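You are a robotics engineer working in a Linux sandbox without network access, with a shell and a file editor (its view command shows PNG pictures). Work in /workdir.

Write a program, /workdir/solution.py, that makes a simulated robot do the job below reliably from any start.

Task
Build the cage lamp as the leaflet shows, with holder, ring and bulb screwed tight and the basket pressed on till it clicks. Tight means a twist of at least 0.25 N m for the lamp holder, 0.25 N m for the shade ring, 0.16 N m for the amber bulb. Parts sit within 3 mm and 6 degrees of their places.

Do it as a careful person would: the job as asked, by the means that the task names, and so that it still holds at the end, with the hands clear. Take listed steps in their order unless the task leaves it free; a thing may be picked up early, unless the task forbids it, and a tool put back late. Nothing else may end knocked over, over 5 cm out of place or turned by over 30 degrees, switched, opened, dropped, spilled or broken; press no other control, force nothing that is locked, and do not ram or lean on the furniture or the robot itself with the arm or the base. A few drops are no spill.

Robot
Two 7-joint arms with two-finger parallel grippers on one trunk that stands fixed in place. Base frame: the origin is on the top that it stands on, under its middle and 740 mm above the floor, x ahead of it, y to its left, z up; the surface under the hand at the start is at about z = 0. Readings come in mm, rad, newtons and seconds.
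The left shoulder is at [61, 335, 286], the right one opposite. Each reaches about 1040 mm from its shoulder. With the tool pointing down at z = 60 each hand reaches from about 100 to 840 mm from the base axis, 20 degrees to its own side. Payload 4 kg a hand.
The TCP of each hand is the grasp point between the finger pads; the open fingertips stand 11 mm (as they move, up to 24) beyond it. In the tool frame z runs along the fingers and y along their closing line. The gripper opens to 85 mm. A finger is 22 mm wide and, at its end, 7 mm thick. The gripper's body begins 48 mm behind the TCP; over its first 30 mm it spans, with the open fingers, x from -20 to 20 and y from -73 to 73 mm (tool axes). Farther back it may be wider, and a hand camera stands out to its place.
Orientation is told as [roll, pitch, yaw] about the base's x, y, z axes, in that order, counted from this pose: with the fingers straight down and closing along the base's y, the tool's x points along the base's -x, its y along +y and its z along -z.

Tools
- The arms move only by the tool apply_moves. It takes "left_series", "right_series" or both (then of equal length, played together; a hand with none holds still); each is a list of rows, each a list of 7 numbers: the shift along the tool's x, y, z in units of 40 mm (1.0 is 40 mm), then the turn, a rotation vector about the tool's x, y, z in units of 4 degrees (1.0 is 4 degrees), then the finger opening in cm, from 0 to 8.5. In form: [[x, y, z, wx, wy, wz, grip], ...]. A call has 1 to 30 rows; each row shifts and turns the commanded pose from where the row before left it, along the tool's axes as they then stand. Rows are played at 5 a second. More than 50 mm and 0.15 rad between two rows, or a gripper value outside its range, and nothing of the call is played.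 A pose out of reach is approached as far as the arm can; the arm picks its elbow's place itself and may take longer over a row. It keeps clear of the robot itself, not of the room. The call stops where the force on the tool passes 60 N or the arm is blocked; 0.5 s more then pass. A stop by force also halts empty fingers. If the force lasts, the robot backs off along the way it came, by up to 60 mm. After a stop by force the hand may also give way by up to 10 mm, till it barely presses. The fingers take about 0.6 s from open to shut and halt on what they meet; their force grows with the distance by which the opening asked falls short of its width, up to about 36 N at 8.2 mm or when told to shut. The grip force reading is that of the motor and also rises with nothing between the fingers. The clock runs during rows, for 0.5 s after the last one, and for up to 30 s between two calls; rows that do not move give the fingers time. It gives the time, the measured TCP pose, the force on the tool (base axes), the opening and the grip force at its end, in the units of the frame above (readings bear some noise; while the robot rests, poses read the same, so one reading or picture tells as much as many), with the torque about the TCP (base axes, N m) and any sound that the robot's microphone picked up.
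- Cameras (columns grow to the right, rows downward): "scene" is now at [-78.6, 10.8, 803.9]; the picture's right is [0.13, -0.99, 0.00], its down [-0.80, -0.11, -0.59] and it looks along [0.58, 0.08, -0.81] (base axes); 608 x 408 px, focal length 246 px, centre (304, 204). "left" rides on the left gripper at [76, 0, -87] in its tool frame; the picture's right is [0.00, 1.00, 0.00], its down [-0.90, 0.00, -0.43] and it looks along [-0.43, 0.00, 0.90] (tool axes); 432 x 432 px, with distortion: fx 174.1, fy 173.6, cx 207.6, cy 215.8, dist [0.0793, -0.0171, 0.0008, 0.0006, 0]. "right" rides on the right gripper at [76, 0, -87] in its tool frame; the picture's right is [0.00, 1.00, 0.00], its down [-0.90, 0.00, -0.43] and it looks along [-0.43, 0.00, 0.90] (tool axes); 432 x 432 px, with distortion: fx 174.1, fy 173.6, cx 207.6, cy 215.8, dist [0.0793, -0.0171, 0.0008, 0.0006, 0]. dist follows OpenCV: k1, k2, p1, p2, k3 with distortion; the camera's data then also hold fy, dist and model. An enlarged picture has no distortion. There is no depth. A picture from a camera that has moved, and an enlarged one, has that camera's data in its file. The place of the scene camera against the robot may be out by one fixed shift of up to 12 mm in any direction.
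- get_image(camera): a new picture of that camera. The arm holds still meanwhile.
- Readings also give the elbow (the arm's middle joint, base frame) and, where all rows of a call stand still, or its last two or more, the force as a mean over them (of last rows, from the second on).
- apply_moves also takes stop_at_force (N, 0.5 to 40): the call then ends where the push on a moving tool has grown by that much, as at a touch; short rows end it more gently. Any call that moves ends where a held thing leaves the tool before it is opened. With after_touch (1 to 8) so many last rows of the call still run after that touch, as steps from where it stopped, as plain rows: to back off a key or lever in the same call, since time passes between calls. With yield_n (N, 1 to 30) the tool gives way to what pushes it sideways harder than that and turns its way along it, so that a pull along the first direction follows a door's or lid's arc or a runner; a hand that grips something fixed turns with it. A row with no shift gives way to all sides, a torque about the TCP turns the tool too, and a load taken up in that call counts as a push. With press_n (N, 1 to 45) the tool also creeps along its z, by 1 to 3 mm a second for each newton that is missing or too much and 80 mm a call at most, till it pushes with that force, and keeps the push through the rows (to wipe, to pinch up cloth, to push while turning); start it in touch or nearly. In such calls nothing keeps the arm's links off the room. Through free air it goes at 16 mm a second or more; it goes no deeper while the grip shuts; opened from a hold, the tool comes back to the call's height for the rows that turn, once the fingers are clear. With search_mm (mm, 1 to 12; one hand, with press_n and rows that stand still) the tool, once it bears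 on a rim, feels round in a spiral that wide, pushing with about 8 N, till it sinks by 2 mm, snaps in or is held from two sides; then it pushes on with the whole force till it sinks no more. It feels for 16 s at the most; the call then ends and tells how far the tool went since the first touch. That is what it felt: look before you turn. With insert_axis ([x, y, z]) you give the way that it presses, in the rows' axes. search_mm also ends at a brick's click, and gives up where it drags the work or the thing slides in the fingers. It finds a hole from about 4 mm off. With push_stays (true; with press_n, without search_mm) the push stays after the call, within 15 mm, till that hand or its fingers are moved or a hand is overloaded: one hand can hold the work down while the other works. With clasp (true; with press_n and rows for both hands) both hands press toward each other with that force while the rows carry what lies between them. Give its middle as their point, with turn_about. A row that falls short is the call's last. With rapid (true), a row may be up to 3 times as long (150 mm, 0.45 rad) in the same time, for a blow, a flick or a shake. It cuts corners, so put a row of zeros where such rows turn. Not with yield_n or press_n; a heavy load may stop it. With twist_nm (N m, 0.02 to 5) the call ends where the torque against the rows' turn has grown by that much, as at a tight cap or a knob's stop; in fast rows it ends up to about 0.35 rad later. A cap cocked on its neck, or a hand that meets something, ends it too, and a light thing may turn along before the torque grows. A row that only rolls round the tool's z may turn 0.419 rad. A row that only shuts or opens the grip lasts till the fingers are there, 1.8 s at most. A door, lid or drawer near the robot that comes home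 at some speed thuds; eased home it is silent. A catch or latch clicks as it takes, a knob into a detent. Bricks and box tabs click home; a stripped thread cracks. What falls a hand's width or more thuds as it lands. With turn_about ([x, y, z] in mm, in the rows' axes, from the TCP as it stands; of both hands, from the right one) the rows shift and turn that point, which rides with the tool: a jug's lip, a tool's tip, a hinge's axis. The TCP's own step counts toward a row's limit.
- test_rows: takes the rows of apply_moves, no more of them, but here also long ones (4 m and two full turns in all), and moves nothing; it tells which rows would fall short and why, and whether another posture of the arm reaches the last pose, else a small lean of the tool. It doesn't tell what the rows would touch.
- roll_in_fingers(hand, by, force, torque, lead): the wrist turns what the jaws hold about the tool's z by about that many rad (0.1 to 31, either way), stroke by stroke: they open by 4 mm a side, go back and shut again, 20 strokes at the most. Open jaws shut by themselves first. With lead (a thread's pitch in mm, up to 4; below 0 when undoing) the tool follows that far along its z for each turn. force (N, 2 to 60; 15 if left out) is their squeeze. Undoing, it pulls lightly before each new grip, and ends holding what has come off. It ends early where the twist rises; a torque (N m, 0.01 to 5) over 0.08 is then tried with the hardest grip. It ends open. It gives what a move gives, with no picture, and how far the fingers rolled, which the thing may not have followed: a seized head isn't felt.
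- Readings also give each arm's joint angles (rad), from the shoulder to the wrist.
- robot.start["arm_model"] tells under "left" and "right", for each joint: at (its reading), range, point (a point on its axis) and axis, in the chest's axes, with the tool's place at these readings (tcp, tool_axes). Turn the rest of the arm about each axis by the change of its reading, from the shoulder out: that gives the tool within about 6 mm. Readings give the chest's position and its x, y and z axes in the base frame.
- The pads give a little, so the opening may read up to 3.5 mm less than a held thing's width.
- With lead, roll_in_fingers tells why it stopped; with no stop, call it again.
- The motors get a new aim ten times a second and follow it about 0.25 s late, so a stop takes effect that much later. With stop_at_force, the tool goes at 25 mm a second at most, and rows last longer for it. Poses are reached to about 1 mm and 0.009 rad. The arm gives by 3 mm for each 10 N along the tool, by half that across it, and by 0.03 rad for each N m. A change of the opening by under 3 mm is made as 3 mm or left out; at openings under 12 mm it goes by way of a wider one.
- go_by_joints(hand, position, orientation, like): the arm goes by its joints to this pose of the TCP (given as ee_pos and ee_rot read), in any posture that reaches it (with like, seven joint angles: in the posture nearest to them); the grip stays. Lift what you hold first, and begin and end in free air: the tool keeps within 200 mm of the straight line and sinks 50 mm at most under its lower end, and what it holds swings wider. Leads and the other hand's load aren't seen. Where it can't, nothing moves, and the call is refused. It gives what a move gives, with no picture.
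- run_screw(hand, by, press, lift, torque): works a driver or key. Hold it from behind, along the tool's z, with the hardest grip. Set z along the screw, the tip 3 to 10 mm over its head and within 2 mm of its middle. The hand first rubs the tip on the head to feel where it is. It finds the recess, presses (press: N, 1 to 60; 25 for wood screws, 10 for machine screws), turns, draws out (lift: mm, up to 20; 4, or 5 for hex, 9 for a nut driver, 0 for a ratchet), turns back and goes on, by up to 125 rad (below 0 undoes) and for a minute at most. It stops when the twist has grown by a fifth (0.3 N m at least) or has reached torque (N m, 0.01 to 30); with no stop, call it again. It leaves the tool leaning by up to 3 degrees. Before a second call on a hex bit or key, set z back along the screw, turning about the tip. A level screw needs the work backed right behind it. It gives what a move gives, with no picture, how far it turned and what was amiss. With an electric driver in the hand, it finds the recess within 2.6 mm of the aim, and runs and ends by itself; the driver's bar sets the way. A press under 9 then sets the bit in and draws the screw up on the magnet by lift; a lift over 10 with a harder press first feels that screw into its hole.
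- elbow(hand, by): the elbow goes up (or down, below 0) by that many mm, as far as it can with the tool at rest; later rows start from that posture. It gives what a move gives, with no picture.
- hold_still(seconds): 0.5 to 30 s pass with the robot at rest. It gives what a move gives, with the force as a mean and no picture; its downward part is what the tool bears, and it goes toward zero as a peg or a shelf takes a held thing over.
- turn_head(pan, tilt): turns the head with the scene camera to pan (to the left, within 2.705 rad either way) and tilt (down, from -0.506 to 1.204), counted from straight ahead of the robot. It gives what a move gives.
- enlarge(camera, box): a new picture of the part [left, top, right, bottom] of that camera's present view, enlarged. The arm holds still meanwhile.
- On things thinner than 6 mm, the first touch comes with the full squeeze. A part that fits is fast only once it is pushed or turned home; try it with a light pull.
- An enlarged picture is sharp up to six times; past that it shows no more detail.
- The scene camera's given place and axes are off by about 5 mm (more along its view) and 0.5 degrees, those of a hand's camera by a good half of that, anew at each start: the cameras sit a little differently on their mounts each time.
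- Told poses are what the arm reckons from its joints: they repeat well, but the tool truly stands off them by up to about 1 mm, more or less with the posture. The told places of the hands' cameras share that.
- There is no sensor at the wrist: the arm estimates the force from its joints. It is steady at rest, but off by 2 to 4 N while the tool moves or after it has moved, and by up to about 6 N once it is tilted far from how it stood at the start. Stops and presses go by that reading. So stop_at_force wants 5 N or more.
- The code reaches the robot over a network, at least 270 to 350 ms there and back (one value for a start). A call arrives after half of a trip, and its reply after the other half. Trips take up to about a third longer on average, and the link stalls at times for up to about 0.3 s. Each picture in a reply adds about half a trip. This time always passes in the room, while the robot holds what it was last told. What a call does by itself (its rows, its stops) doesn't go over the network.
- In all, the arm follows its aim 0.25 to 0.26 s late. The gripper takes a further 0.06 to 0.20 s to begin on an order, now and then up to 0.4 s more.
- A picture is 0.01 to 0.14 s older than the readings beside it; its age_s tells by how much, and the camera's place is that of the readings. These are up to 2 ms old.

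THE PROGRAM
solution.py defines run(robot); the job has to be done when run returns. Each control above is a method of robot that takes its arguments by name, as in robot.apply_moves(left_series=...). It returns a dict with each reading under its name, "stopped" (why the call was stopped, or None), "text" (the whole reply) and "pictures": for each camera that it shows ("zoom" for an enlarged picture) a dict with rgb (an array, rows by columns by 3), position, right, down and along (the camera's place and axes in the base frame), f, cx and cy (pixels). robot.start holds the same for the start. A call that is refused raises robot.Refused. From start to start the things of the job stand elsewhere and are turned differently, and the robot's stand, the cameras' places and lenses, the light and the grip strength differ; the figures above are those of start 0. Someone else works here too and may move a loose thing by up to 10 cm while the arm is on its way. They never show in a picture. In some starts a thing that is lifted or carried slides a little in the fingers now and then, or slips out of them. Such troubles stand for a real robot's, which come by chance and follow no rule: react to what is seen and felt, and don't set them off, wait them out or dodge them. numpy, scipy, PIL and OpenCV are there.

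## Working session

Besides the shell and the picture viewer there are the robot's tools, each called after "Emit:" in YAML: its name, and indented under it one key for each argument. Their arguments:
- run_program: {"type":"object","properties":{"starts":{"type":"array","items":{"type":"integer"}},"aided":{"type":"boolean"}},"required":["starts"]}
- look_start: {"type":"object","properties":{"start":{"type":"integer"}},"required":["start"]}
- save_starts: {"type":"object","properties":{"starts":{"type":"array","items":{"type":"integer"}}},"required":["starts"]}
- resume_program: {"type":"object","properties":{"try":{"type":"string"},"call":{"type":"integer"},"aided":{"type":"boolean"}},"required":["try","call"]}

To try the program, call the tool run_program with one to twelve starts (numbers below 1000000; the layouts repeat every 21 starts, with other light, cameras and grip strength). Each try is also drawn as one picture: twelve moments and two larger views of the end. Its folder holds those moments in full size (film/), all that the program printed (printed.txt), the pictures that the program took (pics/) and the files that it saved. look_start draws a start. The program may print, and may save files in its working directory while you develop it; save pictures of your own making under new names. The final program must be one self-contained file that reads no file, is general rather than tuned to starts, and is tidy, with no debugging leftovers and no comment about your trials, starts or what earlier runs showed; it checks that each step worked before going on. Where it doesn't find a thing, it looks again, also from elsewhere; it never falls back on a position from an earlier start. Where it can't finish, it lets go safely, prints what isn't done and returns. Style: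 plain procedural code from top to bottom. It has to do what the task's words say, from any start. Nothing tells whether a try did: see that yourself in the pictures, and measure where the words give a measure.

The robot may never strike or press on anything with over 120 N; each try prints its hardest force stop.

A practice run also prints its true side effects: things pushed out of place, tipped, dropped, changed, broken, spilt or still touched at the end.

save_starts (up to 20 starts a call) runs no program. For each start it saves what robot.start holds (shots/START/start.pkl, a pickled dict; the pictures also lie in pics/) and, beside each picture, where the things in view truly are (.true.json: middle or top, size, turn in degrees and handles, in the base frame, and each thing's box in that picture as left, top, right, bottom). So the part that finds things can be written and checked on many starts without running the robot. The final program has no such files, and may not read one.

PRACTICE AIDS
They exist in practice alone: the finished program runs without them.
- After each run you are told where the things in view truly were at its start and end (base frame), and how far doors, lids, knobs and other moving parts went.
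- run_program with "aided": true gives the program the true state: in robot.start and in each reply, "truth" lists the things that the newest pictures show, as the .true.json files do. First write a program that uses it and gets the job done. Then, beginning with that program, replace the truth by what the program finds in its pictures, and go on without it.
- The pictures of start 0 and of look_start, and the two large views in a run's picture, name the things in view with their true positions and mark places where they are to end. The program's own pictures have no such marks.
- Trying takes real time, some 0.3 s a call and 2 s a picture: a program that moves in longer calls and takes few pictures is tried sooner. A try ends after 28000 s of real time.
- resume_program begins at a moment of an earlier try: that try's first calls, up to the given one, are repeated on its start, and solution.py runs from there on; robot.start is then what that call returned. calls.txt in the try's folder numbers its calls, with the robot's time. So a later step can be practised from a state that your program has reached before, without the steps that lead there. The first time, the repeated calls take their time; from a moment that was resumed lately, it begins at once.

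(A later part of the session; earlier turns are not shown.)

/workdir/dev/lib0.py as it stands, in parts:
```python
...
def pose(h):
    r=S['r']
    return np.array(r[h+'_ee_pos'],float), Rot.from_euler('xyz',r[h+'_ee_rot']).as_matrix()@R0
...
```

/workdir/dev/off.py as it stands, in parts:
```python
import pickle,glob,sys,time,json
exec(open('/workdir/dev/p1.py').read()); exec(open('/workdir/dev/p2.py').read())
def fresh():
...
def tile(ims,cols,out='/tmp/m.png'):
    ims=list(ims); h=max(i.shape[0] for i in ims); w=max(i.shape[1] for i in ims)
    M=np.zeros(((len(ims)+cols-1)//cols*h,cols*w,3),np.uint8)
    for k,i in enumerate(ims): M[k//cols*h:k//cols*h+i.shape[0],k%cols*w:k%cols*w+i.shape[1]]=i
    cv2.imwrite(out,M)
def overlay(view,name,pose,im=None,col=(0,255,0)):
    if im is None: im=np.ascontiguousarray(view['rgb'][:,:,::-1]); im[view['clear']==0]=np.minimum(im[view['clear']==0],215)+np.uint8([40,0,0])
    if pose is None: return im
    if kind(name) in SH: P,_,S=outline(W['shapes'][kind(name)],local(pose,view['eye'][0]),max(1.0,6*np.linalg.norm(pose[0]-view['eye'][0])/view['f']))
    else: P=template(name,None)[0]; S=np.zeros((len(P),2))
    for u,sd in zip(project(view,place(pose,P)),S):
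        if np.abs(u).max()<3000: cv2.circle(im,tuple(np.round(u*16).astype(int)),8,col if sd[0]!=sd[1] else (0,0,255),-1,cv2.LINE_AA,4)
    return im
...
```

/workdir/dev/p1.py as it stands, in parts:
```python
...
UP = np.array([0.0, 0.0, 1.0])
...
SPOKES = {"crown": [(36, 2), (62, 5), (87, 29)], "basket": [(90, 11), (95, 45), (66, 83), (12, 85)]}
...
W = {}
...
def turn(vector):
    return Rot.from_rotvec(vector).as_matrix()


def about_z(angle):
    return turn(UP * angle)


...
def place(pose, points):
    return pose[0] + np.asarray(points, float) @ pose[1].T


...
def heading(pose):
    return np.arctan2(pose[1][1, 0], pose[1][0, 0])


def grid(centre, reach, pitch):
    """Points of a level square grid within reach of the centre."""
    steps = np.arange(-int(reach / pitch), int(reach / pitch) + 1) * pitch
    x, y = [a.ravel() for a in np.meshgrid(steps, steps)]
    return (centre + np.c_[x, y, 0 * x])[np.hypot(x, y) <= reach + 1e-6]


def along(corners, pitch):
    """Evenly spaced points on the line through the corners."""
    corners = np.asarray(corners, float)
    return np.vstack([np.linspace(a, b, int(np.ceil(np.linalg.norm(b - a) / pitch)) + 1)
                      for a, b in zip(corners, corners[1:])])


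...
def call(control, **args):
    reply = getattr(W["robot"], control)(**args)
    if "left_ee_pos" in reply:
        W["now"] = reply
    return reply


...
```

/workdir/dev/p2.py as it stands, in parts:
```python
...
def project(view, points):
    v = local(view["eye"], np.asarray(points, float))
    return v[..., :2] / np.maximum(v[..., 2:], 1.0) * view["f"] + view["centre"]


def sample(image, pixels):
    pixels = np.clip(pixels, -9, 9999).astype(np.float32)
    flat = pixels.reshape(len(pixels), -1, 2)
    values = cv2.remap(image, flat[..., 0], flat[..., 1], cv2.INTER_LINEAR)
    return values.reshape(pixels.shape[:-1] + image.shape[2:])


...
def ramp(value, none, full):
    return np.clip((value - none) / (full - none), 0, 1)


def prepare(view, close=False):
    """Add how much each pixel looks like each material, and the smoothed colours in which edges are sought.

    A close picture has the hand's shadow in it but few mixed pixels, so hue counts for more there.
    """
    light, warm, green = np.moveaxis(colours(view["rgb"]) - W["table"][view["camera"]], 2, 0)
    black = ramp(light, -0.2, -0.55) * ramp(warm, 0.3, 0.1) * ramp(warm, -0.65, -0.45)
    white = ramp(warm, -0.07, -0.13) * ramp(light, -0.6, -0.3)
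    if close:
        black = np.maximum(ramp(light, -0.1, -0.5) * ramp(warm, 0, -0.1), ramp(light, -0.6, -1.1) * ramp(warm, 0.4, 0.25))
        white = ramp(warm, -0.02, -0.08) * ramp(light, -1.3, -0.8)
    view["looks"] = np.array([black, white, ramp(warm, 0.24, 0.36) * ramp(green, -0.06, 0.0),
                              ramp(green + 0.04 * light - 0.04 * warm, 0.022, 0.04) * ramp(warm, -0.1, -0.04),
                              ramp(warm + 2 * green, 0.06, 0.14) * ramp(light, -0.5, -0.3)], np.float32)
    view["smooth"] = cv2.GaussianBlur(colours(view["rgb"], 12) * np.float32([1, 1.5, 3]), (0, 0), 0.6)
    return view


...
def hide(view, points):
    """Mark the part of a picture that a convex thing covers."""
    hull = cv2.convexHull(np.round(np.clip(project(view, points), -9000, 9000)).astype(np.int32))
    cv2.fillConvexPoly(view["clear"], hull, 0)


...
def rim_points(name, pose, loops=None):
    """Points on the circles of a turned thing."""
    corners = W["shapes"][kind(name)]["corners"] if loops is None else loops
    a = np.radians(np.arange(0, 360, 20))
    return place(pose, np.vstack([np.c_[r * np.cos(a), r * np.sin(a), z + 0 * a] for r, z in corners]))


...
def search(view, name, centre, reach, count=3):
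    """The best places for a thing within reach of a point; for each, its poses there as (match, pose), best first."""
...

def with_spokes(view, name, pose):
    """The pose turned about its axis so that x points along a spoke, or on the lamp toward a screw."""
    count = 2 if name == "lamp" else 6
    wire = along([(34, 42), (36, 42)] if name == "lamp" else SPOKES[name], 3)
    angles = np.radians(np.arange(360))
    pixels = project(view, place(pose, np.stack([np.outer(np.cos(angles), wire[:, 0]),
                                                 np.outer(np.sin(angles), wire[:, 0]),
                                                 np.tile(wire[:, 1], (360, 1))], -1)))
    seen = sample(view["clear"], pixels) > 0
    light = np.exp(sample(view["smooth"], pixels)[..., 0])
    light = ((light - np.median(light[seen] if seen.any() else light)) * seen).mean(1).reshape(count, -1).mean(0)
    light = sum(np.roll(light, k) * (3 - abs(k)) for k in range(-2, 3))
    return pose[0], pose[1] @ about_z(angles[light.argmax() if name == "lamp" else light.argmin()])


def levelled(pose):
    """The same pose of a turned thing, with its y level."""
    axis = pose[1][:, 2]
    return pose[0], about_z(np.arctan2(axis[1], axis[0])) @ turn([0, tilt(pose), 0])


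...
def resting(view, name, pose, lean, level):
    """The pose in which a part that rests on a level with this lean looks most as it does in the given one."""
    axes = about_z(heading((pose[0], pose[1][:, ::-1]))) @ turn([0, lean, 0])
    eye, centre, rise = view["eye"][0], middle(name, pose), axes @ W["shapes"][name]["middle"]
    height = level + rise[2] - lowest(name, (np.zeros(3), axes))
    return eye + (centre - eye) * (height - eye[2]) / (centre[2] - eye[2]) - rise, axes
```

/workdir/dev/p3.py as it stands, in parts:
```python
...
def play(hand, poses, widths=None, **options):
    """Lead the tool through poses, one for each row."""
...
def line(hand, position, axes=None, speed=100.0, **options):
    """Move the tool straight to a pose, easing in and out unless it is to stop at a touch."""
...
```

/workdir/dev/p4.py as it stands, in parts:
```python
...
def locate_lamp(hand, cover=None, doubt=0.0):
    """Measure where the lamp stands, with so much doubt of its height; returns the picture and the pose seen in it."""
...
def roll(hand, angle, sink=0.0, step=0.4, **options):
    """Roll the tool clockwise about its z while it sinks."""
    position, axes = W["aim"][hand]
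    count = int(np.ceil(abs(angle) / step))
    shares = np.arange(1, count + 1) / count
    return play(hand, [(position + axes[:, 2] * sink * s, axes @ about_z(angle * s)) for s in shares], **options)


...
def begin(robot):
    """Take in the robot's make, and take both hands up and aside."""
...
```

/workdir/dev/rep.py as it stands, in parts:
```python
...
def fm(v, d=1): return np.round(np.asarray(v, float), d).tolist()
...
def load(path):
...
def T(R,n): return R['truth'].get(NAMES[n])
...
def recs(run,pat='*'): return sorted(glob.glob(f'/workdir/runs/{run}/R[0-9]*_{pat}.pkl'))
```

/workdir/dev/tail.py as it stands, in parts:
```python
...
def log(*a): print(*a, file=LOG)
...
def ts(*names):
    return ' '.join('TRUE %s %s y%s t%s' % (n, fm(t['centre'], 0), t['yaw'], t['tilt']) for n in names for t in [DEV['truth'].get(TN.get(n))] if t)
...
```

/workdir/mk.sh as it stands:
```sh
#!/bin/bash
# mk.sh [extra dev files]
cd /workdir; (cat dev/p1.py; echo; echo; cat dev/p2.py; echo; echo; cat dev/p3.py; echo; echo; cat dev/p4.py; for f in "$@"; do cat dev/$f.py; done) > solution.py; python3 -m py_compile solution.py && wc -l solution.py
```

```bash
cd /workdir; ls runs src; grep -ln "roll_in" -r dev src runs/*/*.txt runs/*/*.py 2>/dev/null | head -20; cat dev/e2.py | head -110
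```

```text
runs:
002_start1
004_start0
005_start0
006_start0
007_start0
008_start0
009_start0
010_start0
011_start0
012_start1
012_start12
012_start16
012_start19
012_start20
012_start7
013_start0
013_start21
013_start42
014_start0
014_start42
014_start63
014_start84
015_start105
015_start21
015_start63
015_start84
016_start0
017_start0
017_start1
017_start12
017_start4

src:
dev/e2.py
dev/e1.py
runs/010_start0/calls.txt
runs/011_start0/calls.txt
runs/013_start21/calls.txt
runs/010_start0/solution.py
runs/013_start0/solution.py
runs/013_start21/solution.py
runs/013_start42/solution.py
runs/014_start0/solution.py
runs/014_start42/solution.py
runs/014_start63/solution.py
runs/014_start84/solution.py
import os
V={0:0,42:1,63:2,84:3}.get(int(os.getcwd().split('start')[-1]),0)
def T(n): return [t for k,t in W['truth'].items() if k.endswith(n)][0]
def C(n): return np.array(T(n)['centre'],float)
def peek(*names,pic=None,half=80,z=130):
    sc=W['robot'].start['pictures']['scene']
    v=np.array([sc['right'],sc['down'],sc['along']])@(np.array([460,22,z])-sc['position']); u=v[:2]/v[2]*sc['f']+[sc['cx'],sc['cy']]
    if pic: shot(W['eye'],[460,22,z],half,pic)
    else: call('get_image',camera=W['eye'])
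    print('   TRUE',' '.join('%s %s y%d t%d'%(n,T(n)['centre'],T(n)['yaw'],T(n)['tilt']) for n in names))
def say(tag,h,r):
    ex={k:v for k,v in r.items() if k not in BASIC and not k.startswith(('left_','right_','stopped')) and 'joints allow' not in k}
    print(tag,'t',r['t'],r[h+'_ee_pos'],'yaw %.1f'%np.degrees(r[h+'_ee_rot'][2]),'F',r[h+'_wrist_force'],'Mz',r[h+'_moment'][2],'w',r[h+'_gripper_width'],r[h+'_gripper_force'],(r['stopped'] or '')[:260],ex or '')
def rows(h,rs,**kw):
    p,R=W['aim'][h]
    r=call('apply_moves',**{h+'_series':[[0,0,dz/40,0,0,float(np.degrees(a)/4),w/10] for dz,a,w in rs]},**kw)
    W['grip'][h]=rs[-1][2]
    W['aim'][h]=(p+R[:,2]*sum(x[0] for x in rs),R@turn([0,0,sum(x[1] for x in rs)]))
    return r
def pick(h,name,dxy,tip,H,w,yaw,safe):
    for k in range(3):
        call('get_image',camera='scene')
        c=C(name); R=ori(0,0,yaw); xy=c[:2]+dxy
        gbj(h,[*xy,safe],R); W['grip'][h]=min(85,w+20)
        line(h,[*xy,9+tip+ext(w)],R); grip(h,0); r=line(h,[*xy,safe],R); say('lift '+name,h,r)
        if not r['stopped'] and r[h+'_gripper_width']>w-4: return tip+ext(w)
def put(h,name,dxy,off,z0,z1,safe):
    peek('base'); B=C('base')[:2]+dxy; R=aim(h)[1]
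    gbj(h,[*B,safe],R); line(h,[*B,z0+off]); r=line(h,[*B,z1+off],stop_at_force=8); say('ins %s bottom %.1f'%(name,tool(h)[0][2]-off),h,r)
def screw(h,name,w,pitch,tip,H,push,lim):
    for k in range(14):
        grip(h,w+9); peek(name,'base','crown',pic=name+str(k))
        c=C(name); P=np.array([c[0],c[1],c[2]-H/2+tip+ext(w)])
        W['aim'][h]=tool(h); R=ori(0,0,np.degrees(W['now'][h+'_ee_rot'][2])); line(h,P,R)
        b=room(h)[1]-.1; n=int(np.ceil(b/.41)); r=rows(h,[(0,-b/n,w+9)]*n+[(0,0,0)]*3); say('grip',h,r)
        a=min(5.5,room(h)[0]-.1); n=int(np.ceil(a/.4))
        r=rows(h,[(push,0,0)]+[(pitch*a/n/6.283,a/n,0)]*n,twist_nm=lim); say('fwd%d'%k,h,r)
        if r['stopped']:
            W['aim'][h]=tool(h); peek(name,'base')
            say(' rest',h,still(h,3))
            if room(h)[0]<1.2:
                rows(h,[(0,0,w+9)]*2+[(0,-.4,w+9)]*4+[(0,0,0)]*4); rows(h,[(push,0,0)])
            ms=[]
            for i in range(12):
                r=rows(h,[(0,np.radians(2),0)]*2); ms.append(r[h+'_moment'][2]); say('  step',h,r)
                if i%3==2: peek(name,'base','crown')
                if i==5 and abs(np.mean(ms[-3:]))<lim*.7: break
            m=r[h+'_moment'][2]
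            say(' open',h,grip(h,w+9)); say(' open',h,still(h,3))
            if len(ms)>6: break
        else: rows(h,[(-push,0,0)])
    grip(h,w+20); peek(name,'base','crown',pic=name+'E')
def rif(h,name,w,pitch,tip,H,tq):
    grip(h,w+9); peek(name,'base'); c=C(name); P=np.array([c[0],c[1],c[2]-H/2+tip+ext(w)]); W['aim'][h]=tool(h); line(h,P)
    for k in range(6):
        r=call('roll_in_fingers',hand=h,by=12,force=25,torque=tq,lead=pitch); say('rif',h,r); peek(name,'base','crown',pic=name+str(k))
        if r['fingers rolled']<11.5: print(r['text'][:900]); break
    W['grip'][h]=w+20; W['aim'][h]=tool(h); grip(h,w+20)
def up(h,z):
    p,R=tool(h); W['aim'][h]=(p,R); line(h,[p[0],p[1],z])
def run(robot):
    setup(robot); h='right'; W['eye']='left'; Z=np.zeros(2); B=C('base')[:2]
    p,R=view_pose([*B,130],-90,72,400,15)
    line('left',[450,300,300]); gbj('left',p,R)
    off=pick(h,'stem',Z,17,36,20,-60,170); put(h,'stem',Z,off,94,37,170); grip(h,40); up(h,170)
    off=pick(h,'cup',Z,4,23,52,-60,170); put(h,'cup',Z,off,94,72,170); grip(h,72); up(h,190)
    off=pick(h,'holder',Z,36,58,40,-60,200); put(h,'holder',Z,off,102,72,200)
    if V==3: rif(h,'holder',40,1,36,58,.35)
    else: screw(h,'holder',40,1,36,58,3,.25)
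    up(h,230)
    a=np.radians(84-30+180); e=np.array([np.cos(a),np.sin(a)])*87.5
    off=pick(h,'crown',e,27,43,3,-36,240); put(h,'crown',e,off,145,100,240); grip(h,25); up(h,280); peek('crown','holder',pic='crown',half=110)
    gbj('left',[500,300,280],ori(0,0,-90))
    p,R=view_pose([*B,150],90,72,400,15); gbj(h,[450,-300,300],ori(0,0,0)); gbj(h,p,R)
    h='left'; W['eye']='right'
    off=pick(h,'ring',Z,5,13,54,-90,240); put(h,'ring',Z,off,145,110,240); peek('ring',pic='ringon')
    if V==3: rif(h,'ring',54,2.5,6,13,.35)
    else: screw(h,'ring',54,2.5,6,13,3,.25)
    up(h,260)
    call('get_image',camera='scene'); c=C('bulb'); y=np.radians(T('bulb')['yaw']); a=np.array([-np.sin(y),np.cos(y),0]); a*=-np.sign(a[0]); print('bulb',c,a)
    o=c-a*49.5; o[2]=31.6; beta=np.radians(45)
    def gr(o,a,u):
        z=-(np.cos(beta)*a+np.sin(beta)*u); y=np.cross(a,u); x=np.cross(y,z)
        if x@u<0: x,y=-x,-y
        return o+a*69+z*(10-ext(45)),np.c_[x,y,z]
    P,R=gr(o,a,UP); W['grip'][h]=70
    gbj(h,P+[0,0,200],R); line(h,P-R[:,2]*60); line(h,P); say('grip',h,grip(h,0)); line(h,P+[0,0,200]); peek('base')
    Rb=R; B=C('base')[:2]
    u=unit([-.3,1,0]); P,R=gr(np.array([*B,150]),UP,u)
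    if V%2: P=P+[2,-2,0]
    gbj(h,P+[0,0,50],R); line(h,P); peek('bulb',pic='bulb0',z=170)
    r=line(h,P-[0,0,45],stop_at_force=8); say('ins bulb %.1f'%(150+tool(h)[0][2]-P[2]),h,r); peek('bulb',pic='bulb1',z=170)
    grip(h,70); p,R=tool(h); W['aim'][h]=(p,R); line(h,p-R[:,2]*80); peek('bulb',pic='bulb2',z=170)
    gbj(h,[*B,310],ori(0,0,-90)); c=C('bulb'); line(h,[c[0],c[1],c[2]-49.5+60+ext(45)])
    if V==3: rif(h,'bulb',45,3.6,60,99,.24)
    else: screw(h,'bulb',45,3.6,60,99,3,.17)
    up(h,340)
    off=pick(h,'basket',Z,88,104,24,-90,370); put(h,'basket',np.array([0,0]) if V%2==0 else np.array([1.5,1.5]),off,165,135,370); peek('basket','crown',pic='basket0',half=130,z=190)
    W['aim'][h]=tool(h)
    for i in range(10):
        r=rows(h,[(1.5,0,0)]); say(' press',h,r)
    peek('basket','crown',pic='basket1',half=130,z=190)
    grip(h,50); up(h,370); peek('basket','crown','bulb','ring','holder','base',pic='basket2',half=130,z=190)
```

```bash
cd /workdir; cat > /tmp/b.py <<'E'
import re,sys,glob
for f in sorted(glob.glob('/workdir/runs/'+sys.argv[1]+'_start*/log.txt')):
    name=None
    for l in open(f):
        if l.startswith('> screw'): name=l.split()[3]; tot=0; last=None; pw=99; zs=[]
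        elif l.startswith(('> mount','= see_on')) and name: print(f.split('/')[-2],name,'total',round(tot),'turns %.2f'%(tot/360)); name=None
        elif name and l.startswith('  ') and ' apply ' in l:
            m=re.findall(r'\[([^]]*)\]',l); yaw=float(m[1].split(',')[2]); g=float(re.search(r' w (\S+) (\S+)',l).group(2))
            if last is not None and g>10 and pw>10:
                d=(last-yaw)%360
                tot+= d-360 if d>350 else d
            last=yaw; pw=g
E
python3 /tmp/b.py 017; sed -n '/> screw .* ring/,/> mount bulb/p' runs/017_start12/log.txt | cut -c1-130 | awk '{ $2=""; $3=""; print}' | tail -75
```

```text
017_start0 holder total 1458 turns 4.05
017_start0 ring total 1097 turns 3.05
017_start1 holder total 1458 turns 4.05
017_start1 ring total 1104 turns 3.07
017_start12 holder total 1451 turns 4.03
017_start12 ring total 1112 turns 3.09
017_start4 holder total 1453 turns 4.03
017_start4 ring total 1096 turns 3.04
>   ring call 331
332   r 4 [537.9, 3.8, 143.1] [0.3, 0.0, 14.4] F [-3.2, -2.9, 16.3] Mz 0.06 w 53.2 34.9
333   r 3 [537.8, 3.7, 143.0] [0.3, -0.2, 11.6] F [-3.2, -2.3, 16.3] Mz -0.05 w 53.2 35.2
334   r 3 [537.9, 3.7, 142.9] [0.4, -0.1, 8.7] F [-4.3, -3.5, 16.7] Mz 0.05 w 53.2 35.0
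335   r 3 [538.0, 3.6, 142.8] [0.4, -0.1, 5.8] F [-3.6, -2.9, 17.0] Mz 0.06 w 53.2 35.1
336   r 3 [538.0, 3.6, 142.7] [0.4, 0.0, 2.7] F [-3.4, -3.2, 15.2] Mz 0.02 w 53.2 34.5
337   r 1 [538.1, 3.6, 142.7] [0.5, 0.1, 2.7] F [0.6, 0.9, -0.9] Mz -0.02 w 64.2 0.0
338   r 1 [538.1, 2.8, 142.7] [-0.1, 0.2, 2.7] F [-0.2, 0.3, -0.5] Mz -0.05 w 64.2 0.0
339   r 3 [538.1, 2.9, 141.9] [0.1, -0.1, 59.9] F [0.6, 1.7, 1.4] Mz 0.05 w 64.2 0.1
340   r 1 [537.0, 3.9, 142.8] [0.3, 0.2, 59.8] F [-2.8, 0.8, 1.9] Mz -0.01 w 53.6 35.1
341   r 1 [537.0, 3.9, 142.8] [0.2, 0.1, 59.8] F [-3.4, 0.1, 5.0] Mz 0.01 w 53.6 34.9
342   r 27 [536.9, 4.1, 140.9] [0.2, -0.2, 135.0] F [-6.3, 0.3, 7.5] Mz 0.07 w 53.6 34.7
343   r 1 [536.9, 4.0, 140.9] [0.2, -0.2, 134.9] F [0.4, 1.0, 0.6] Mz 0.05 w 64.2 0.0
344   r 1 [537.9, 3.0, 142.0] [0.2, -0.2, 134.9] F [-0.2, 0.2, 0.5] Mz -0.01 w 64.2 0.1
345   r 12 [538.2, 3.1, 141.2] [0.0, -0.3, 47.5] F [0.9, 0.3, -0.1] Mz -0.02 w 64.2 0.1
346   r 1 [537.0, 4.4, 141.9] [0.1, 0.0, 47.2] F [-1.3, 2.4, 0.6] Mz 0.0 w 53.2 34.6
347   r 1 [537.0, 4.4, 141.9] [0.1, 0.0, 47.2] F [-2.1, 1.6, 5.4] Mz 0.0 w 53.2 34.9
348   r 25 [537.1, 4.1, 141.6] [0.1, 0.0, 3.9] F [-0.7, 1.1, 1.3] Mz -0.06 w 53.2 35.5 stopped in row 6 (right hand):
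>   ring call 348
349   r 4 [537.1, 4.1, 141.6] [0.1, -0.2, 3.9] F [-3.7, -2.3, 16.6] Mz -0.02 w 53.2 35.2
350   r 3 [537.1, 4.1, 141.5] [0.2, -0.2, 1.3] F [-5.2, -2.4, 16.7] Mz 0.08 w 53.2 34.9
351   r 3 [537.2, 4.0, 141.4] [0.2, -0.1, -1.8] F [-4.1, -2.2, 16.4] Mz 0.04 w 53.2 35.1
352   r 3 [537.3, 3.9, 141.4] [0.2, -0.2, -4.8] F [-2.5, -3.6, 16.3] Mz 0.09 w 53.2 34.3
353   r 3 [537.3, 3.9, 141.3] [0.3, -0.2, -7.3] F [-3.7, -3.6, 15.9] Mz 0.0 w 53.2 34.8
354   r 1 [537.4, 3.8, 141.4] [0.2, -0.2, -7.3] F [0.1, -0.2, 0.3] Mz -0.03 w 63.8 0.1
355   r 1 [538.5, 3.0, 142.5] [0.3, -0.1, -7.3] F [-0.4, 1.2, 0.5] Mz 0.0 w 63.8 0.1
356   r 3 [538.7, 3.3, 142.8] [0.3, -0.1, 60.6] F [-0.3, 1.1, 1.0] Mz -0.04 w 63.8 0.1
357   r 1 [537.1, 4.2, 143.2] [0.2, 0.1, 60.8] F [-3.3, 1.9, 1.5] Mz 0.0 w 52.4 34.4
358   r 1 [537.1, 4.2, 143.2] [0.2, 0.1, 60.8] F [-1.7, 2.1, 4.4] Mz 0.03 w 52.4 34.1
359   r 27 [536.7, 4.2, 141.1] [0.2, -0.2, 135.5] F [-5.5, 1.0, 6.6] Mz 0.03 w 52.4 33.4
360   r 1 [536.7, 4.2, 141.0] [0.1, -0.2, 135.4] F [-0.5, 1.5, 0.8] Mz 0.01 w 64.2 0.1
361   r 1 [538.7, 3.0, 142.3] [0.2, -0.2, 135.4] F [-1.5, 0.3, 0.8] Mz 0.03 w 64.2 0.1
362   r 12 [538.3, 2.8, 141.4] [0.0, 0.2, 50.0] F [1.6, 0.5, 1.2] Mz -0.19 w 64.2 0.1
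363   r 1 [537.0, 4.2, 142.4] [0.1, -0.1, 49.8] F [-0.7, 3.9, 1.2] Mz -0.06 w 53.2 34.6
364   r 1 [537.0, 4.2, 142.4] [0.0, -0.2, 49.8] F [-1.4, 3.3, 4.1] Mz -0.12 w 53.2 34.0
365   r 26 [537.0, 4.1, 142.4] [-0.1, -0.2, 38.4] F [-0.7, 1.2, -0.7] Mz -0.11 w 53.2 34.3 stopped in row 3 (right han
>   ring call 365
366   r 4 [537.0, 4.1, 142.3] [-0.1, -0.4, 38.3] F [-3.3, -3.0, 15.3] Mz -0.19 w 53.2 34.4
367   r 3 [537.0, 4.1, 142.3] [-0.1, -0.5, 35.3] F [-2.6, -3.1, 15.4] Mz -0.09 w 53.2 35.1
368   r 3 [537.0, 4.1, 142.2] [0.0, -0.6, 32.7] F [-2.3, -3.4, 15.6] Mz -0.03 w 53.2 33.8
369   r 3 [537.0, 4.1, 142.2] [0.1, -0.6, 29.6] F [-1.8, -2.6, 16.1] Mz -0.08 w 53.2 34.6
370   r 3 [537.1, 4.1, 142.1] [0.0, -0.6, 26.6] F [-2.7, -2.0, 16.6] Mz 0.09 w 53.2 34.4
371   r 1 [537.1, 4.1, 142.0] [0.0, -0.6, 26.5] F [0.1, 0.9, 1.1] Mz 0.08 w 63.8 0.1
372   r 1 [538.2, 3.0, 142.1] [0.2, -0.1, 26.0] F [-1.0, 0.4, 1.2] Mz -0.03 w 63.8 0.0
373   r 2 [537.9, 2.8, 142.5] [0.1, -0.4, 61.8] F [-0.5, 1.3, -0.5] Mz 0.1 w 63.8 0.0
374   r 1 [536.8, 3.7, 143.3] [0.2, 0.0, 61.6] F [-4.1, 1.1, 1.7] Mz -0.07 w 53.6 34.7
375   r 1 [536.8, 3.7, 143.3] [0.2, 0.0, 61.6] F [-4.9, 0.3, 6.4] Mz -0.08 w 53.6 34.6
376   r 27 [536.6, 3.8, 143.1] [0.2, 0.0, 36.8] F [-1.3, 1.3, -0.3] Mz 0.15 w 53.6 34.2 stopped in row 4 (right hand):
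>   ring call 376
377   r 4 [536.5, 3.8, 143.1] [0.2, -0.2, 36.7] F [-4.4, -2.4, 15.6] Mz 0.13 w 53.6 35.1
378   r 3 [536.5, 3.8, 142.9] [0.2, -0.3, 33.9] F [-3.0, -3.7, 16.9] Mz 0.09 w 53.6 34.3
379   r 3 [536.5, 3.9, 142.8] [0.2, -0.3, 31.3] F [-2.6, -3.1, 15.8] Mz -0.03 w 53.6 35.0
380   r 3 [536.7, 4.2, 142.5] [0.0, -0.3, 28.4] F [-3.5, -1.2, 13.1] Mz 0.1 w 53.6 35.0
381   r 3 [536.8, 4.2, 142.3] [0.0, -0.3, 25.8] F [-3.4, -2.5, 14.8] Mz 0.15 w 53.6 34.7
382   r 3 [536.8, 4.3, 142.3] [0.0, -0.3, 22.9] F [-3.1, -3.2, 14.0] Mz 0.2 w 53.6 35.0
383   r 3 [536.9, 4.3, 142.3] [0.0, 0.0, 20.2] F [-3.3, -2.3, 15.4] Mz 0.22 w 53.6 34.9
384   r 3 [537.0, 4.4, 142.1] [-0.1, -0.1, 17.3] F [-2.3, -2.7, 15.6] Mz 0.26 w 53.6 34.2
385   r 3 [537.1, 4.2, 141.3] [0.1, -0.3, 14.1] F [1.3, -2.1, 14.6] Mz 0.04 w 53.2 33.1
386   r 3 [537.0, 4.3, 140.7] [0.3, 0.0, 11.1] F [0.4, -1.7, 12.2] Mz 0.03 w 52.8 31.8
387   r 1 [537.0, 4.2, 140.5] [0.2, 0.0, 11.1] F [0.4, -0.1, 0.5] Mz 0.0 w 63.5 0.1
388   r 1 [538.1, 3.1, 142.6] [0.3, 0.0, 11.1] F [0.0, 0.7, -0.3] Mz -0.07 w 63.5 0.0
389   r 3 [538.2, 2.8, 142.0] [0.2, -0.2, 61.4] F [-1.1, 0.3, 0.5] Mz 0.06 w 63.5 0.0
390   r 1 [536.8, 3.7, 142.8] [0.2, -0.2, 61.5] F [-3.0, 1.3, -0.5] Mz -0.1 w 53.6 34.8
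391   r 1 [536.8, 3.7, 142.8] [0.2, -0.2, 61.5] F [-6.2, -0.2, 4.3] Mz -0.14 w 53.6 34.9
392   r 27 [536.8, 3.5, 142.9] [0.3, -0.2, 61.0] F [-0.8, 0.5, 1.2] Mz -0.13 w 52.8 33.3 stopped in row 2 (right hand)
>   ring call 392
393   r 4 [536.7, 3.5, 142.7] [0.1, -0.5, 61.4] F [-3.2, -3.2, 16.1] Mz 0.1 w 52.4 33.0
394   r 3 [536.8, 3.7, 142.6] [0.1, -0.2, 59.1] F [-4.3, -1.9, 17.1] Mz 0.36 w 52.4 32.5
395   r 3 [536.7, 3.7, 142.4] [-0.1, -0.4, 56.5] F [-3.0, -2.9, 16.1] Mz 0.48 w 52.8 33.2
396   r 1 [536.7, 3.7, 142.4] [0.0, -0.4, 56.4] F [-0.6, 0.1, 0.4] Mz -0.03 w 65.0 0.1
397   r 1 [538.4, 2.8, 142.7] [-0.3, 0.1, 56.4] F [-1.8, 1.1, 0.8] Mz 0.04 w 65.0 0.1
398   r 7 [537.9, 3.5, 233.1] [-0.3, 0.1, 56.4] F [-0.2, -0.1, -1.4] Mz -0.07 w 65.0 0.0
=   o[537.5, 3.1, 0.0] m[537.5, 3.1, 87.5] t0.0 h-140 TRUE lamp [537.0, 4.0, 45.0] y44.0 t0
=   ring 114.3 R052_see_on_lamp 0.63 o[537.2, 3.3, 117.8] m[537.3, 3.3, 124.3] t0.5 h-140 TRUE ring [537.0, 4.0, 1
>   call 400
```

```bash
cd /workdir; grep -h -A2 "^rif" runs/014_start84/printed.txt runs/013_start21/printed.txt runs/01[01]_start0/printed.txt | cut -c1-700 | head -50
```

```text
rif t 158.5 [457.2, 25.0, 128.9] [-0.012, -0.009, -1.316] F [-2.3, 0.3, 0.9] M [0.16, -0.44, 0.01] w 64.4 0.0  {'fingers rolled': 1.501, 'strokes': 2}
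None
   TRUE [('holder', ([457.0, 23.0, 111.0], -5.0, 16)), ('base', ([463.0, 18.0, 45.0], -56.0, 0)), ('crown', ([461.0, -259.0, 30.0], 84.0, 0))]
```

```bash
cd /workdir; grep -c . runs/014_start*/printed.txt; grep -h "roll_in" runs/*/calls.txt | cut -c1-400 | head; grep -n -B3 -A6 "rif\|rolled" runs/01[01]_start0/printed.txt | cut -c1-600 | head -60
```

```text
runs/014_start0/printed.txt:305
runs/014_start42/printed.txt:381
runs/014_start63/printed.txt:19
runs/014_start84/printed.txt:23
37 85.9 s roll_in_fingers
39 119.3 s roll_in_fingers
41 152.8 s roll_in_fingers
37 85.9 s roll_in_fingers
39 119.3 s roll_in_fingers
41 152.8 s roll_in_fingers
61 158.5 s roll_in_fingers
runs/010_start0/printed.txt-22-bottom 85.68540340383777
runs/010_start0/printed.txt-23-   TRUE holder cup [460.0, 23.0, 90.0] 99.0 0
runs/010_start0/printed.txt-24-   TRUE lamp holder [460.0, 23.0, 115.0] 93.0 0
runs/010_start0/printed.txt:25:roll t 85.9 [460.0, 22.2, 140.9] [-0.005, 0.002, 3.119] F [1.5, -1.7, -1.6] M [0.35, 0.33, -0.04] w 58.0 0.1  {'fingers rolled': 6.301, 'strokes': 3}
runs/010_start0/printed.txt-26-   TRUE holder cup [460.0, 23.0, 90.0] 99.0 0
runs/010_start0/printed.txt-27-   TRUE lamp holder [460.0, 23.0, 114.0] 92.0 0
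runs/010_start0/printed.txt-28-   TRUE lamp base [460.0, 23.0, 45.0] -64.0 0
runs/010_start0/printed.txt:29:['t: 85.9', 'fingers rolled: 6.301', 'strokes: 3']
runs/010_start0/printed.txt:30:roll t 119.3 [459.2, 23.6, 140.4] [-0.011, 0.002, 3.102] F [0.4, -1.3, -3.3] M [0.27, 0.1, -0.01] w 58.0 0.0  {'fingers rolled': 6.301, 'strokes': 4}
runs/010_start0/printed.txt-31-   TRUE holder cup [460.0, 22.0, 90.0] 98.0 0
runs/010_start0/printed.txt-32-   TRUE lamp holder [459.0, 22.0, 113.0] 90.0 0
runs/010_start0/printed.txt-33-   TRUE lamp base [459.0, 22.0, 45.0] -65.0 0
runs/010_start0/printed.txt:34:['t: 119.3', 'fingers rolled: 6.301', 'strokes: 4']
runs/010_start0/printed.txt:35:roll t 152.8 [458.1, 22.3, 140.7] [-0.029, -0.004, 3.087] F [-0.5, 0.1, -1.4] M [0.01, -0.11, 0.0] w 58.0 0.1  {'fingers rolled': 6.301, 'strokes': 4}
runs/010_start0/printed.txt-36-   TRUE holder cup [459.0, 23.0, 90.0] 98.0 0
runs/010_start0/printed.txt-37-   TRUE lamp holder [459.0, 23.0, 112.0] 90.0 0
runs/010_start0/printed.txt-38-   TRUE lamp base [459.0, 23.0, 45.0] -65.0 0
runs/010_start0/printed.txt:39:['t: 152.8', 'fingers rolled: 6.301', 'strokes: 4']
```

```bash
cd /workdir; export OMP_NUM_THREADS=1 OPENBLAS_NUM_THREADS=1; python3 - <<'E'
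import re
s=open('dev/p2.py').read()
a=s.index('def with_spokes'); b=s.index('def levelled')
s=s[:a]+'''def lightness_around(view, pose, points):
    """The lightness at points of a thing as they are turned about its axis by each whole degree, and where it is seen."""
    pixels = project(view, place(pose, points @ turn(np.outer(np.radians(np.arange(360)), UP)).transpose(0, 2, 1)))
    return np.exp(sample(view["smooth"], pixels)[..., 0]), sample(view["clear"], pixels) > 0


def with_spokes(view, name, pose):
    """The pose turned about its axis so that x points along a spoke."""
    light, seen = lightness_around(view, pose, np.insert(along(SPOKES[name], 3), 1, 0, axis=1))
    light = ((light - np.median(light[seen] if seen.any() else light)) * seen).mean(1).reshape(6, -1).mean(0)
    light = sum(np.roll(light, k) * (3 - abs(k)) for k in range(-2, 3))
    return pose[0], pose[1] @ about_z(np.radians(light.argmin()))


def with_screws(view, pose):
    """The lamp's pose turned so that x points to one of the two bright screws on its base; None if neither is seen."""
    spots = grid(np.zeros(3), 8, 1.0)
    radii = np.linalg.norm(spots, axis=1)
    light, seen = lightness_around(view, pose, spots + [35, 0, 42.5])
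    head, around = np.log(light[:, radii < 3.5]).mean(1), np.log(np.percentile(light[:, radii > 6], 85, axis=1))
    contrast = (np.maximum(head - around, 0) * seen.all(1)).reshape(2, -1).sum(0)
    near = contrast.argmax() + np.arange(-8, 9)
    if contrast.max() < 0.35:
        return None
    angle = np.average(near, weights=np.maximum(contrast[near % 180] - contrast.max() / 2, 0))
    return pose[0], pose[1] @ about_z(np.radians((angle + 90) % 180 - 90))


'''+s[b:]
s=s.replace('''    view["looks"] = np.array([black, white, ramp(warm, 0.24, 0.36) * ramp(green, -0.06, 0.0),
                              ramp(green + 0.04 * light - 0.04 * warm, 0.022, 0.04) * ramp(warm, -0.1, -0.04),
                              ramp(warm + 2 * green, 0.06, 0.14) * ramp(light, -0.5, -0.3)], np.float32)
''','''        amber = np.maximum(amber, 0.6 * brass)
    view["looks"] = np.array([black, white, brass, amber, wood], np.float32)
''').replace('''    if close:
        black''','''    brass = ramp(warm, 0.24, 0.36) * ramp(green, -0.06, 0.0)
    amber = ramp(green + 0.04 * light - 0.04 * warm, 0.022, 0.04) * ramp(warm, -0.1, -0.04)
    wood = ramp(warm + 2 * green, 0.06, 0.14) * ramp(light, -0.5, -0.3)
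    if close:
        black''')
s=s.replace('''axes = about_z(heading((pose[0], pose[1][:, ::-1]))) @ turn([0, lean, 0])''','''axes = about_z(np.arctan2(pose[1][1, 2], pose[1][0, 2])) @ turn([0, lean, 0])''')
open('dev/p2.py','w').write(s)
E
cat > /tmp/a.py <<'E'
exec(open('/workdir/dev/rep.py').read())
for s in (0,1,4,12):
  out=[]
  for f in recs('017_start%d'%s,'locate_lamp'):
    R=load(f)
    try: v,p=locate_lamp(*R['args'],**R['kw'])
    except Trouble: continue
    q=with_screws(v,p)
    out.append('%s:%s'%(f.split('/')[-1][1:4], 'None' if q is None else '%.1f'%((np.degrees(heading(q))-T(R,'lamp')['yaw']+90)%180-90)))
  print(s,' '.join(out))
E
time python3 /tmp/a.py
```

```text
0 002:None 003:-0.2 004:-1.2 005:-0.3 006:-0.2 007:-1.0 008:0.2 009:0.1 010:78.7 011:0.7 012:0.1 013:None 018:-0.4 025:0.1 031:0.2 033:1.0 040:None 046:None 048:None 054:None 056:None
1 002:0.3 003:0.3 004:0.5 005:0.1 006:0.3 007:0.5 008:0.3 009:-0.3 010:28.3 011:0.4 012:0.1 013:-0.3 018:-0.1 025:None 031:None 033:None 039:0.9 045:None 047:None 053:None 055:None
4 002:-0.3 003:-0.1 004:-0.1 005:-0.4 006:0.1 007:-14.7 008:-0.2 009:0.3 010:57.0 011:-0.6 012:0.1 013:-0.3 021:-0.3 023:0.0 029:None 035:None 037:None 043:0.0 045:0.2 047:None 049:None 054:-0.1 056:0.3 058:-0.4 060:-0.0 065:-0.2 067:-0.4 069:None 071:None 076:None 082:-0.8 084:-0.4 086:-0.3 096:None 098:None
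12 002:0.6 003:0.8 004:71.9 005:0.7 006:1.1 007:0.3 008:-0.0 009:-0.3 010:-38.6 011:0.2 012:-0.1 013:0.3 018:0.4 024:0.5 030:0.7 032:1.2 038:-1.4 040:-1.3 049:0.3 051:1.1 062:None 064:None
real	0m17.387s
user	0m16.433s
sys	0m0.679s
```

```bash
cd /workdir; export OMP_NUM_THREADS=1 OPENBLAS_NUM_THREADS=1; cat > /tmp/a.py <<'E'
exec(open('/workdir/dev/rep.py').read())
ims=[]
for f in ['0/R002','0/R040','0/R046','0/R048','1/R025','1/R033','1/R047','4/R037']:
    R=load(glob.glob('/workdir/runs/017_start'+f+'_*')[0])
    v,p=locate_lamp(*R['args'],**R['kw'])
    spots = grid(np.zeros(3), 8, 1.0)
    radii = np.linalg.norm(spots, axis=1)
    p=(p[0],about_z(np.radians(T(R,'lamp')['yaw'])))
    light, seen = lightness_around(v, p, spots + [35, 0, 42.5])
    head, around = np.log(light[:, radii < 3.5]).mean(1), np.log(np.percentile(light[:, radii > 6], 85, axis=1))
    print(f,fm(head[[0,180]],2),fm(around[[0,180]],2),seen.all(1)[[0,180]], fm(np.log(np.median(light[:, radii > 6],axis=1))[[0,180]],2))
    im=overlay(v,'lamp',None)
    for x in (35,-35):
        for u in project(v,place(p,spots[radii>7]+[x,0,42.5])): cv2.circle(im,tuple(np.round(u).astype(int)),0,(0,255,0))
    ims.append(im)
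tile(ims,4)
E
time python3 /tmp/a.py
```

```text
0/R002 [4.52, 4.36] [4.4, 4.28] [ True  True] [4.06, 3.9]
0/R040 [4.75, 4.02] [4.88, 3.92] [ True  True] [4.35, 3.53]
0/R046 [4.77, 3.96] [4.72, 5.25] [ True False] [4.28, 4.45]
0/R048 [4.73, 4.34] [4.62, 5.13] [ True  True] [4.23, 4.47]
1/R025 [4.69, 4.82] [4.48, 4.57] [False  True] [4.26, 4.46]
1/R033 [4.8, 4.85] [5.36, 4.58] [ True  True] [5.22, 4.43]
1/R047 [4.58, 4.88] [4.39, 5.43] [ True  True] [4.08, 4.98]
4/R037 [4.81, 4.38] [4.48, 4.47] [ True  True] [4.39, 4.28]
real	0m2.103s
user	0m1.940s
sys	0m0.150s
```

View /tmp/m.png

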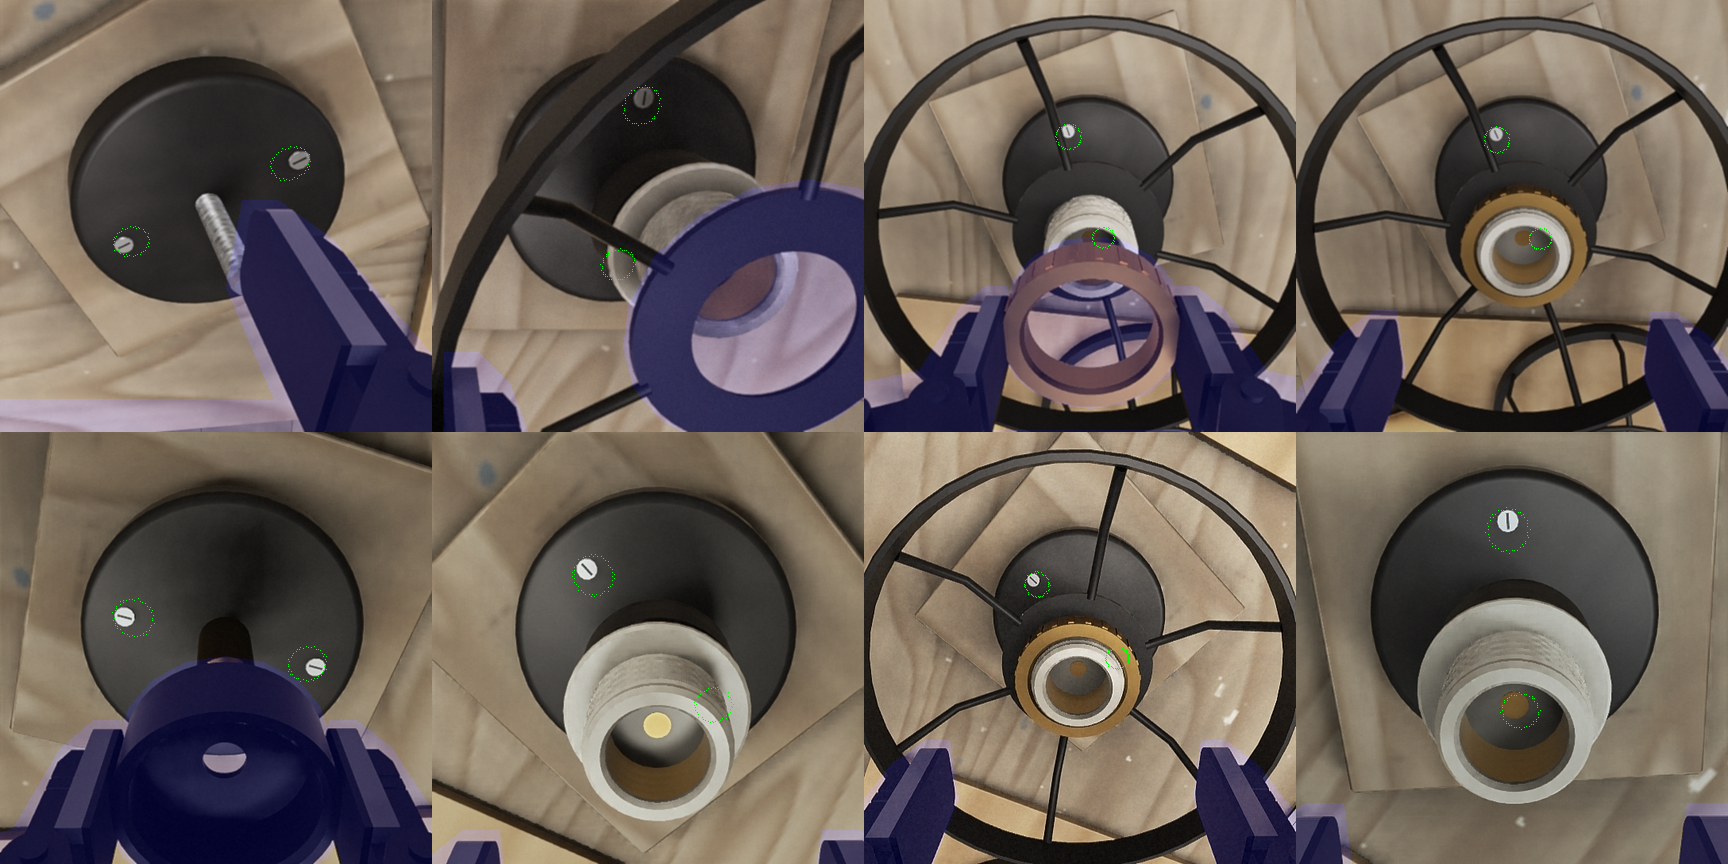

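```bash
cd /workdir; export OMP_NUM_THREADS=1 OPENBLAS_NUM_THREADS=1; python3 - <<'E'
s=open('dev/p2.py').read()
s=s.replace('''    spots = grid(np.zeros(3), 8, 1.0)
    radii = np.linalg.norm(spots, axis=1)
    light, seen = lightness_around(view, pose, spots + [35, 0, 42.5])
''','''    spots, view = grid(np.zeros(3), 8, 1.0), dict(view, clear=view["clear"].copy())
    radii = np.linalg.norm(spots, axis=1)
    for loop in W["shapes"]["lamp"]["loops"]:
        if loop[:, 0].max() < 50:
            hide(view, rim_points("lamp", pose, loop))
    light, seen = lightness_around(view, pose, spots + [38.5, 0, 42.5])
''').replace("(np.maximum(head - around, 0) * seen.all(1))","(np.maximum(head - around, 0) * seen[:, radii < 5].all(1))").replace('contrast.max() < 0.35','contrast.max() < 0.25')
open('dev/p2.py','w').write(s)
E
cat > /tmp/a.py <<'E'
exec(open('/workdir/dev/rep.py').read())
for s in (0,1,4,12):
  out=[]
  for f in recs('017_start%d'%s,'locate_lamp'):
    R=load(f)
    try: v,p=locate_lamp(*R['args'],**R['kw'])
    except Trouble: continue
    q=with_screws(v,p)
    out.append('%s:%s'%(f.split('/')[-1][1:4], 'None' if q is None else '%.1f'%((np.degrees(heading(q))-T(R,'lamp')['yaw']+90)%180-90)))
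  print(s,' '.join(out))
E
time python3 /tmp/a.py
```

```text
0 002:-0.4 003:-0.4 004:-0.3 005:-0.3 006:-0.4 007:-0.5 008:0.2 009:0.0 010:0.1 011:0.1 012:0.1 013:0.2 018:-0.1 025:-0.3 031:0.3 033:0.9 040:-0.8 046:-1.6 048:-1.3 054:None 056:None
1 002:0.4 003:0.4 004:0.7 005:0.3 006:0.4 007:0.5 008:0.3 009:0.2 010:0.2 011:0.2 012:0.3 013:0.3 018:-0.0 025:0.0 031:0.3 033:0.2 039:0.6 045:-0.6 047:-0.5 053:None 055:None
4 002:-0.2 003:-0.2 004:0.6 005:-0.3 006:-0.2 007:1.2 008:-0.0 009:-0.2 010:-0.3 011:-0.3 012:-0.3 013:-0.1 021:-0.3 023:-0.1 029:-0.2 035:-0.0 037:-0.1 043:-0.3 045:0.3 047:0.4 049:None 054:-0.5 056:0.3 058:-1.6 060:-0.3 065:-0.5 067:-0.1 069:0.5 071:None 076:0.9 082:-0.7 084:-0.3 086:-0.1 096:-0.4 098:None
12 002:0.8 003:0.8 004:0.9 005:0.7 006:0.9 007:0.7 008:0.4 009:0.4 010:0.3 011:0.3 012:0.4 013:0.5 018:0.5 024:0.3 030:1.5 032:0.8 038:-1.9 040:-0.7 049:0.2 051:0.8 062:None 064:None
real	0m15.620s
user	0m14.971s
sys	0m0.528s
```

```bash
cd /workdir; cat > dev/x1.py <<'E'


def peek(h, *names):
    call('get_image', camera=h)
    print('     ', ts(*names))
def run(robot):
    begin(robot)
    h = 'right' if robot.start['right_gripper_force'] > 10 else 'left'
    W['busy'] = h; W['grip'][h] = 0
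    for extra in (0, 7, 9):
        line(h, W['aim'][h][0] - extra * UP, speed=15)
        for k in range(8):
            p, R = W['aim'][h]
            r = play(h, [(p, R @ about_z(0.05))] * 3)
            print(extra, r[h + '_ee_pos'][2], fm(np.degrees(r[h + '_ee_rot'][2])), 'Fz', r[h + '_wrist_force'][2], 'Mz', r[h + '_moment'][2], 'w', r[h + '_gripper_width'], r.get('heard'), r['stopped'], list(r.get('pictures', ())), end='')
            peek(h, 'lamp', 'holder', 'crown', 'ring')
E
./mk.sh tail x1; sed -n '193,197p;300,304p' runs/017_start0/calls.txt
```

```text
1563 solution.py
193 382.0 s apply_moves
194 383.4 s apply_moves
195 384.7 s apply_moves
196 386.4 s apply_moves
197 387.3 s apply_moves
300 577.4 s apply_moves
301 578.8 s apply_moves
302 580.2 s apply_moves
303 582.2 s apply_moves
304 583.2 s apply_moves
```

Emit:
resume_program:
  try: "017_start0"
  call: 195
  aided: true

```text
start 0: the program crashed; ended at 385 s after 0 calls; force stops 0; side effects: cl holder is still touched; picture: runs/018_start0/film.png
truly, at the start (base frame, mm): lamp base middle [460.0, 22.0, 45.0], turned -64.0 degrees; brass stem middle [647.0, -128.0, 27.0], turned 69.0 degrees; holder cup middle [630.0, -211.0, 21.0], turned 99.0 degrees; cage crown middle [461.0, -259.0, 30.0], turned 84.0 degrees; lamp holder middle [644.0, -328.0, 38.0], turned 93.0 degrees; shade ring middle [635.0, 251.0, 16.0], turned 116.0 degrees; amber bulb middle [622.0, 317.0, 32.0], turned -95.0 degrees; cage basket middle [450.0, 303.0, 61.0], turned -32.0 degrees; cage lamp leaflet middle [188.0, 27.0, 133.0], turned 93.0 degrees; lamp stem board middle [498.0, -242.0, 11.0], turned 93.0 degrees; lamp bulb board middle [512.0, 330.0, 14.0], turned 89.0 degrees
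truly, at the end (base frame, mm): lamp base middle [525.0, 90.0, 45.0], turned -65.0 degrees; brass stem middle [526.0, 90.0, 60.0], turned 95.0 degrees; holder cup middle [526.0, 89.0, 89.0], turned 109.0 degrees; cage crown middle [461.0, -259.0, 30.0], turned 84.0 degrees; lamp holder middle [525.0, 90.0, 111.0], turned 84.0 degrees; shade ring middle [635.0, 251.0, 16.0], turned 116.0 degrees; amber bulb middle [622.0, 317.0, 32.0], turned -95.0 degrees; cage basket middle [450.0, 303.0, 61.0], turned -32.0 degrees; lamp bulb board middle [512.0, 330.0, 14.0], turned 89.0 degrees; cage lamp leaflet middle [188.0, 27.0, 133.0], turned 93.0 degrees; lamp stem board middle [498.0, -242.0, 11.0], turned 93.0 degrees
Traceback (most recent call last):
  File "solution.py", line 1554, in run
    begin(robot)
    ~~~~~^^^^^^^
  File "solution.py", line 1393, in begin
    view = make_view(hand, start["pictures"][hand])
                           ~~~~~~~~~~~~~~~~~^^^^^^
KeyError: 'left'
```

Emit:
resume_program:
  try: "017_start0"
  call: 302
  aided: true

```text
start 0: the program crashed; ended at 580 s after 0 calls; force stops 0; side effects: cl ring is still touched; picture: runs/019_start0/film.png
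truly, at the start (base frame, mm): lamp base middle [460.0, 22.0, 45.0], turned -64.0 degrees; brass stem middle [647.0, -128.0, 27.0], turned 69.0 degrees; holder cup middle [630.0, -211.0, 21.0], turned 99.0 degrees; cage crown middle [461.0, -259.0, 30.0], turned 84.0 degrees; lamp holder middle [644.0, -328.0, 38.0], turned 93.0 degrees; shade ring middle [635.0, 251.0, 16.0], turned 116.0 degrees; amber bulb middle [622.0, 317.0, 32.0], turned -95.0 degrees; cage basket middle [450.0, 303.0, 61.0], turned -32.0 degrees; cage lamp leaflet middle [188.0, 27.0, 133.0], turned 93.0 degrees; lamp stem board middle [498.0, -242.0, 11.0], turned 93.0 degrees; lamp bulb board middle [512.0, 330.0, 14.0], turned 89.0 degrees
truly, at the end (base frame, mm): lamp base middle [526.0, 90.0, 45.0], turned -61.0 degrees; holder cup middle [526.0, 90.0, 89.0], turned 114.0 degrees; cage crown middle [526.0, 91.0, 133.0], turned 108.0 degrees; lamp holder middle [526.0, 90.0, 111.0], turned 80.0 degrees; shade ring middle [526.0, 90.0, 121.0], turned 94.0 degrees; amber bulb middle [622.0, 317.0, 32.0], turned -95.0 degrees; cage basket middle [450.0, 303.0, 61.0], turned -32.0 degrees; lamp bulb board middle [512.0, 330.0, 14.0], turned 89.0 degrees; cage lamp leaflet middle [188.0, 27.0, 133.0], turned 93.0 degrees; lamp stem board middle [498.0, -242.0, 11.0], turned 93.0 degrees
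Traceback (most recent call last):
  File "solution.py", line 1554, in run
    begin(robot)
    ~~~~~^^^^^^^
  File "solution.py", line 1393, in begin
    view = make_view(hand, start["pictures"][hand])
                           ~~~~~~~~~~~~~~~~~^^^^^^
KeyError: 'left'
```

```bash
cd /workdir; sed -i "s|    begin(robot)|    restore(robot, '/workdir/runs/017_start0/W0113.pkl'); W['held'] = None; W['aim'] = {h: tool(h) for h in HANDS}|" dev/x1.py; ./mk.sh tail x1
```

```text
1563 solution.py
```

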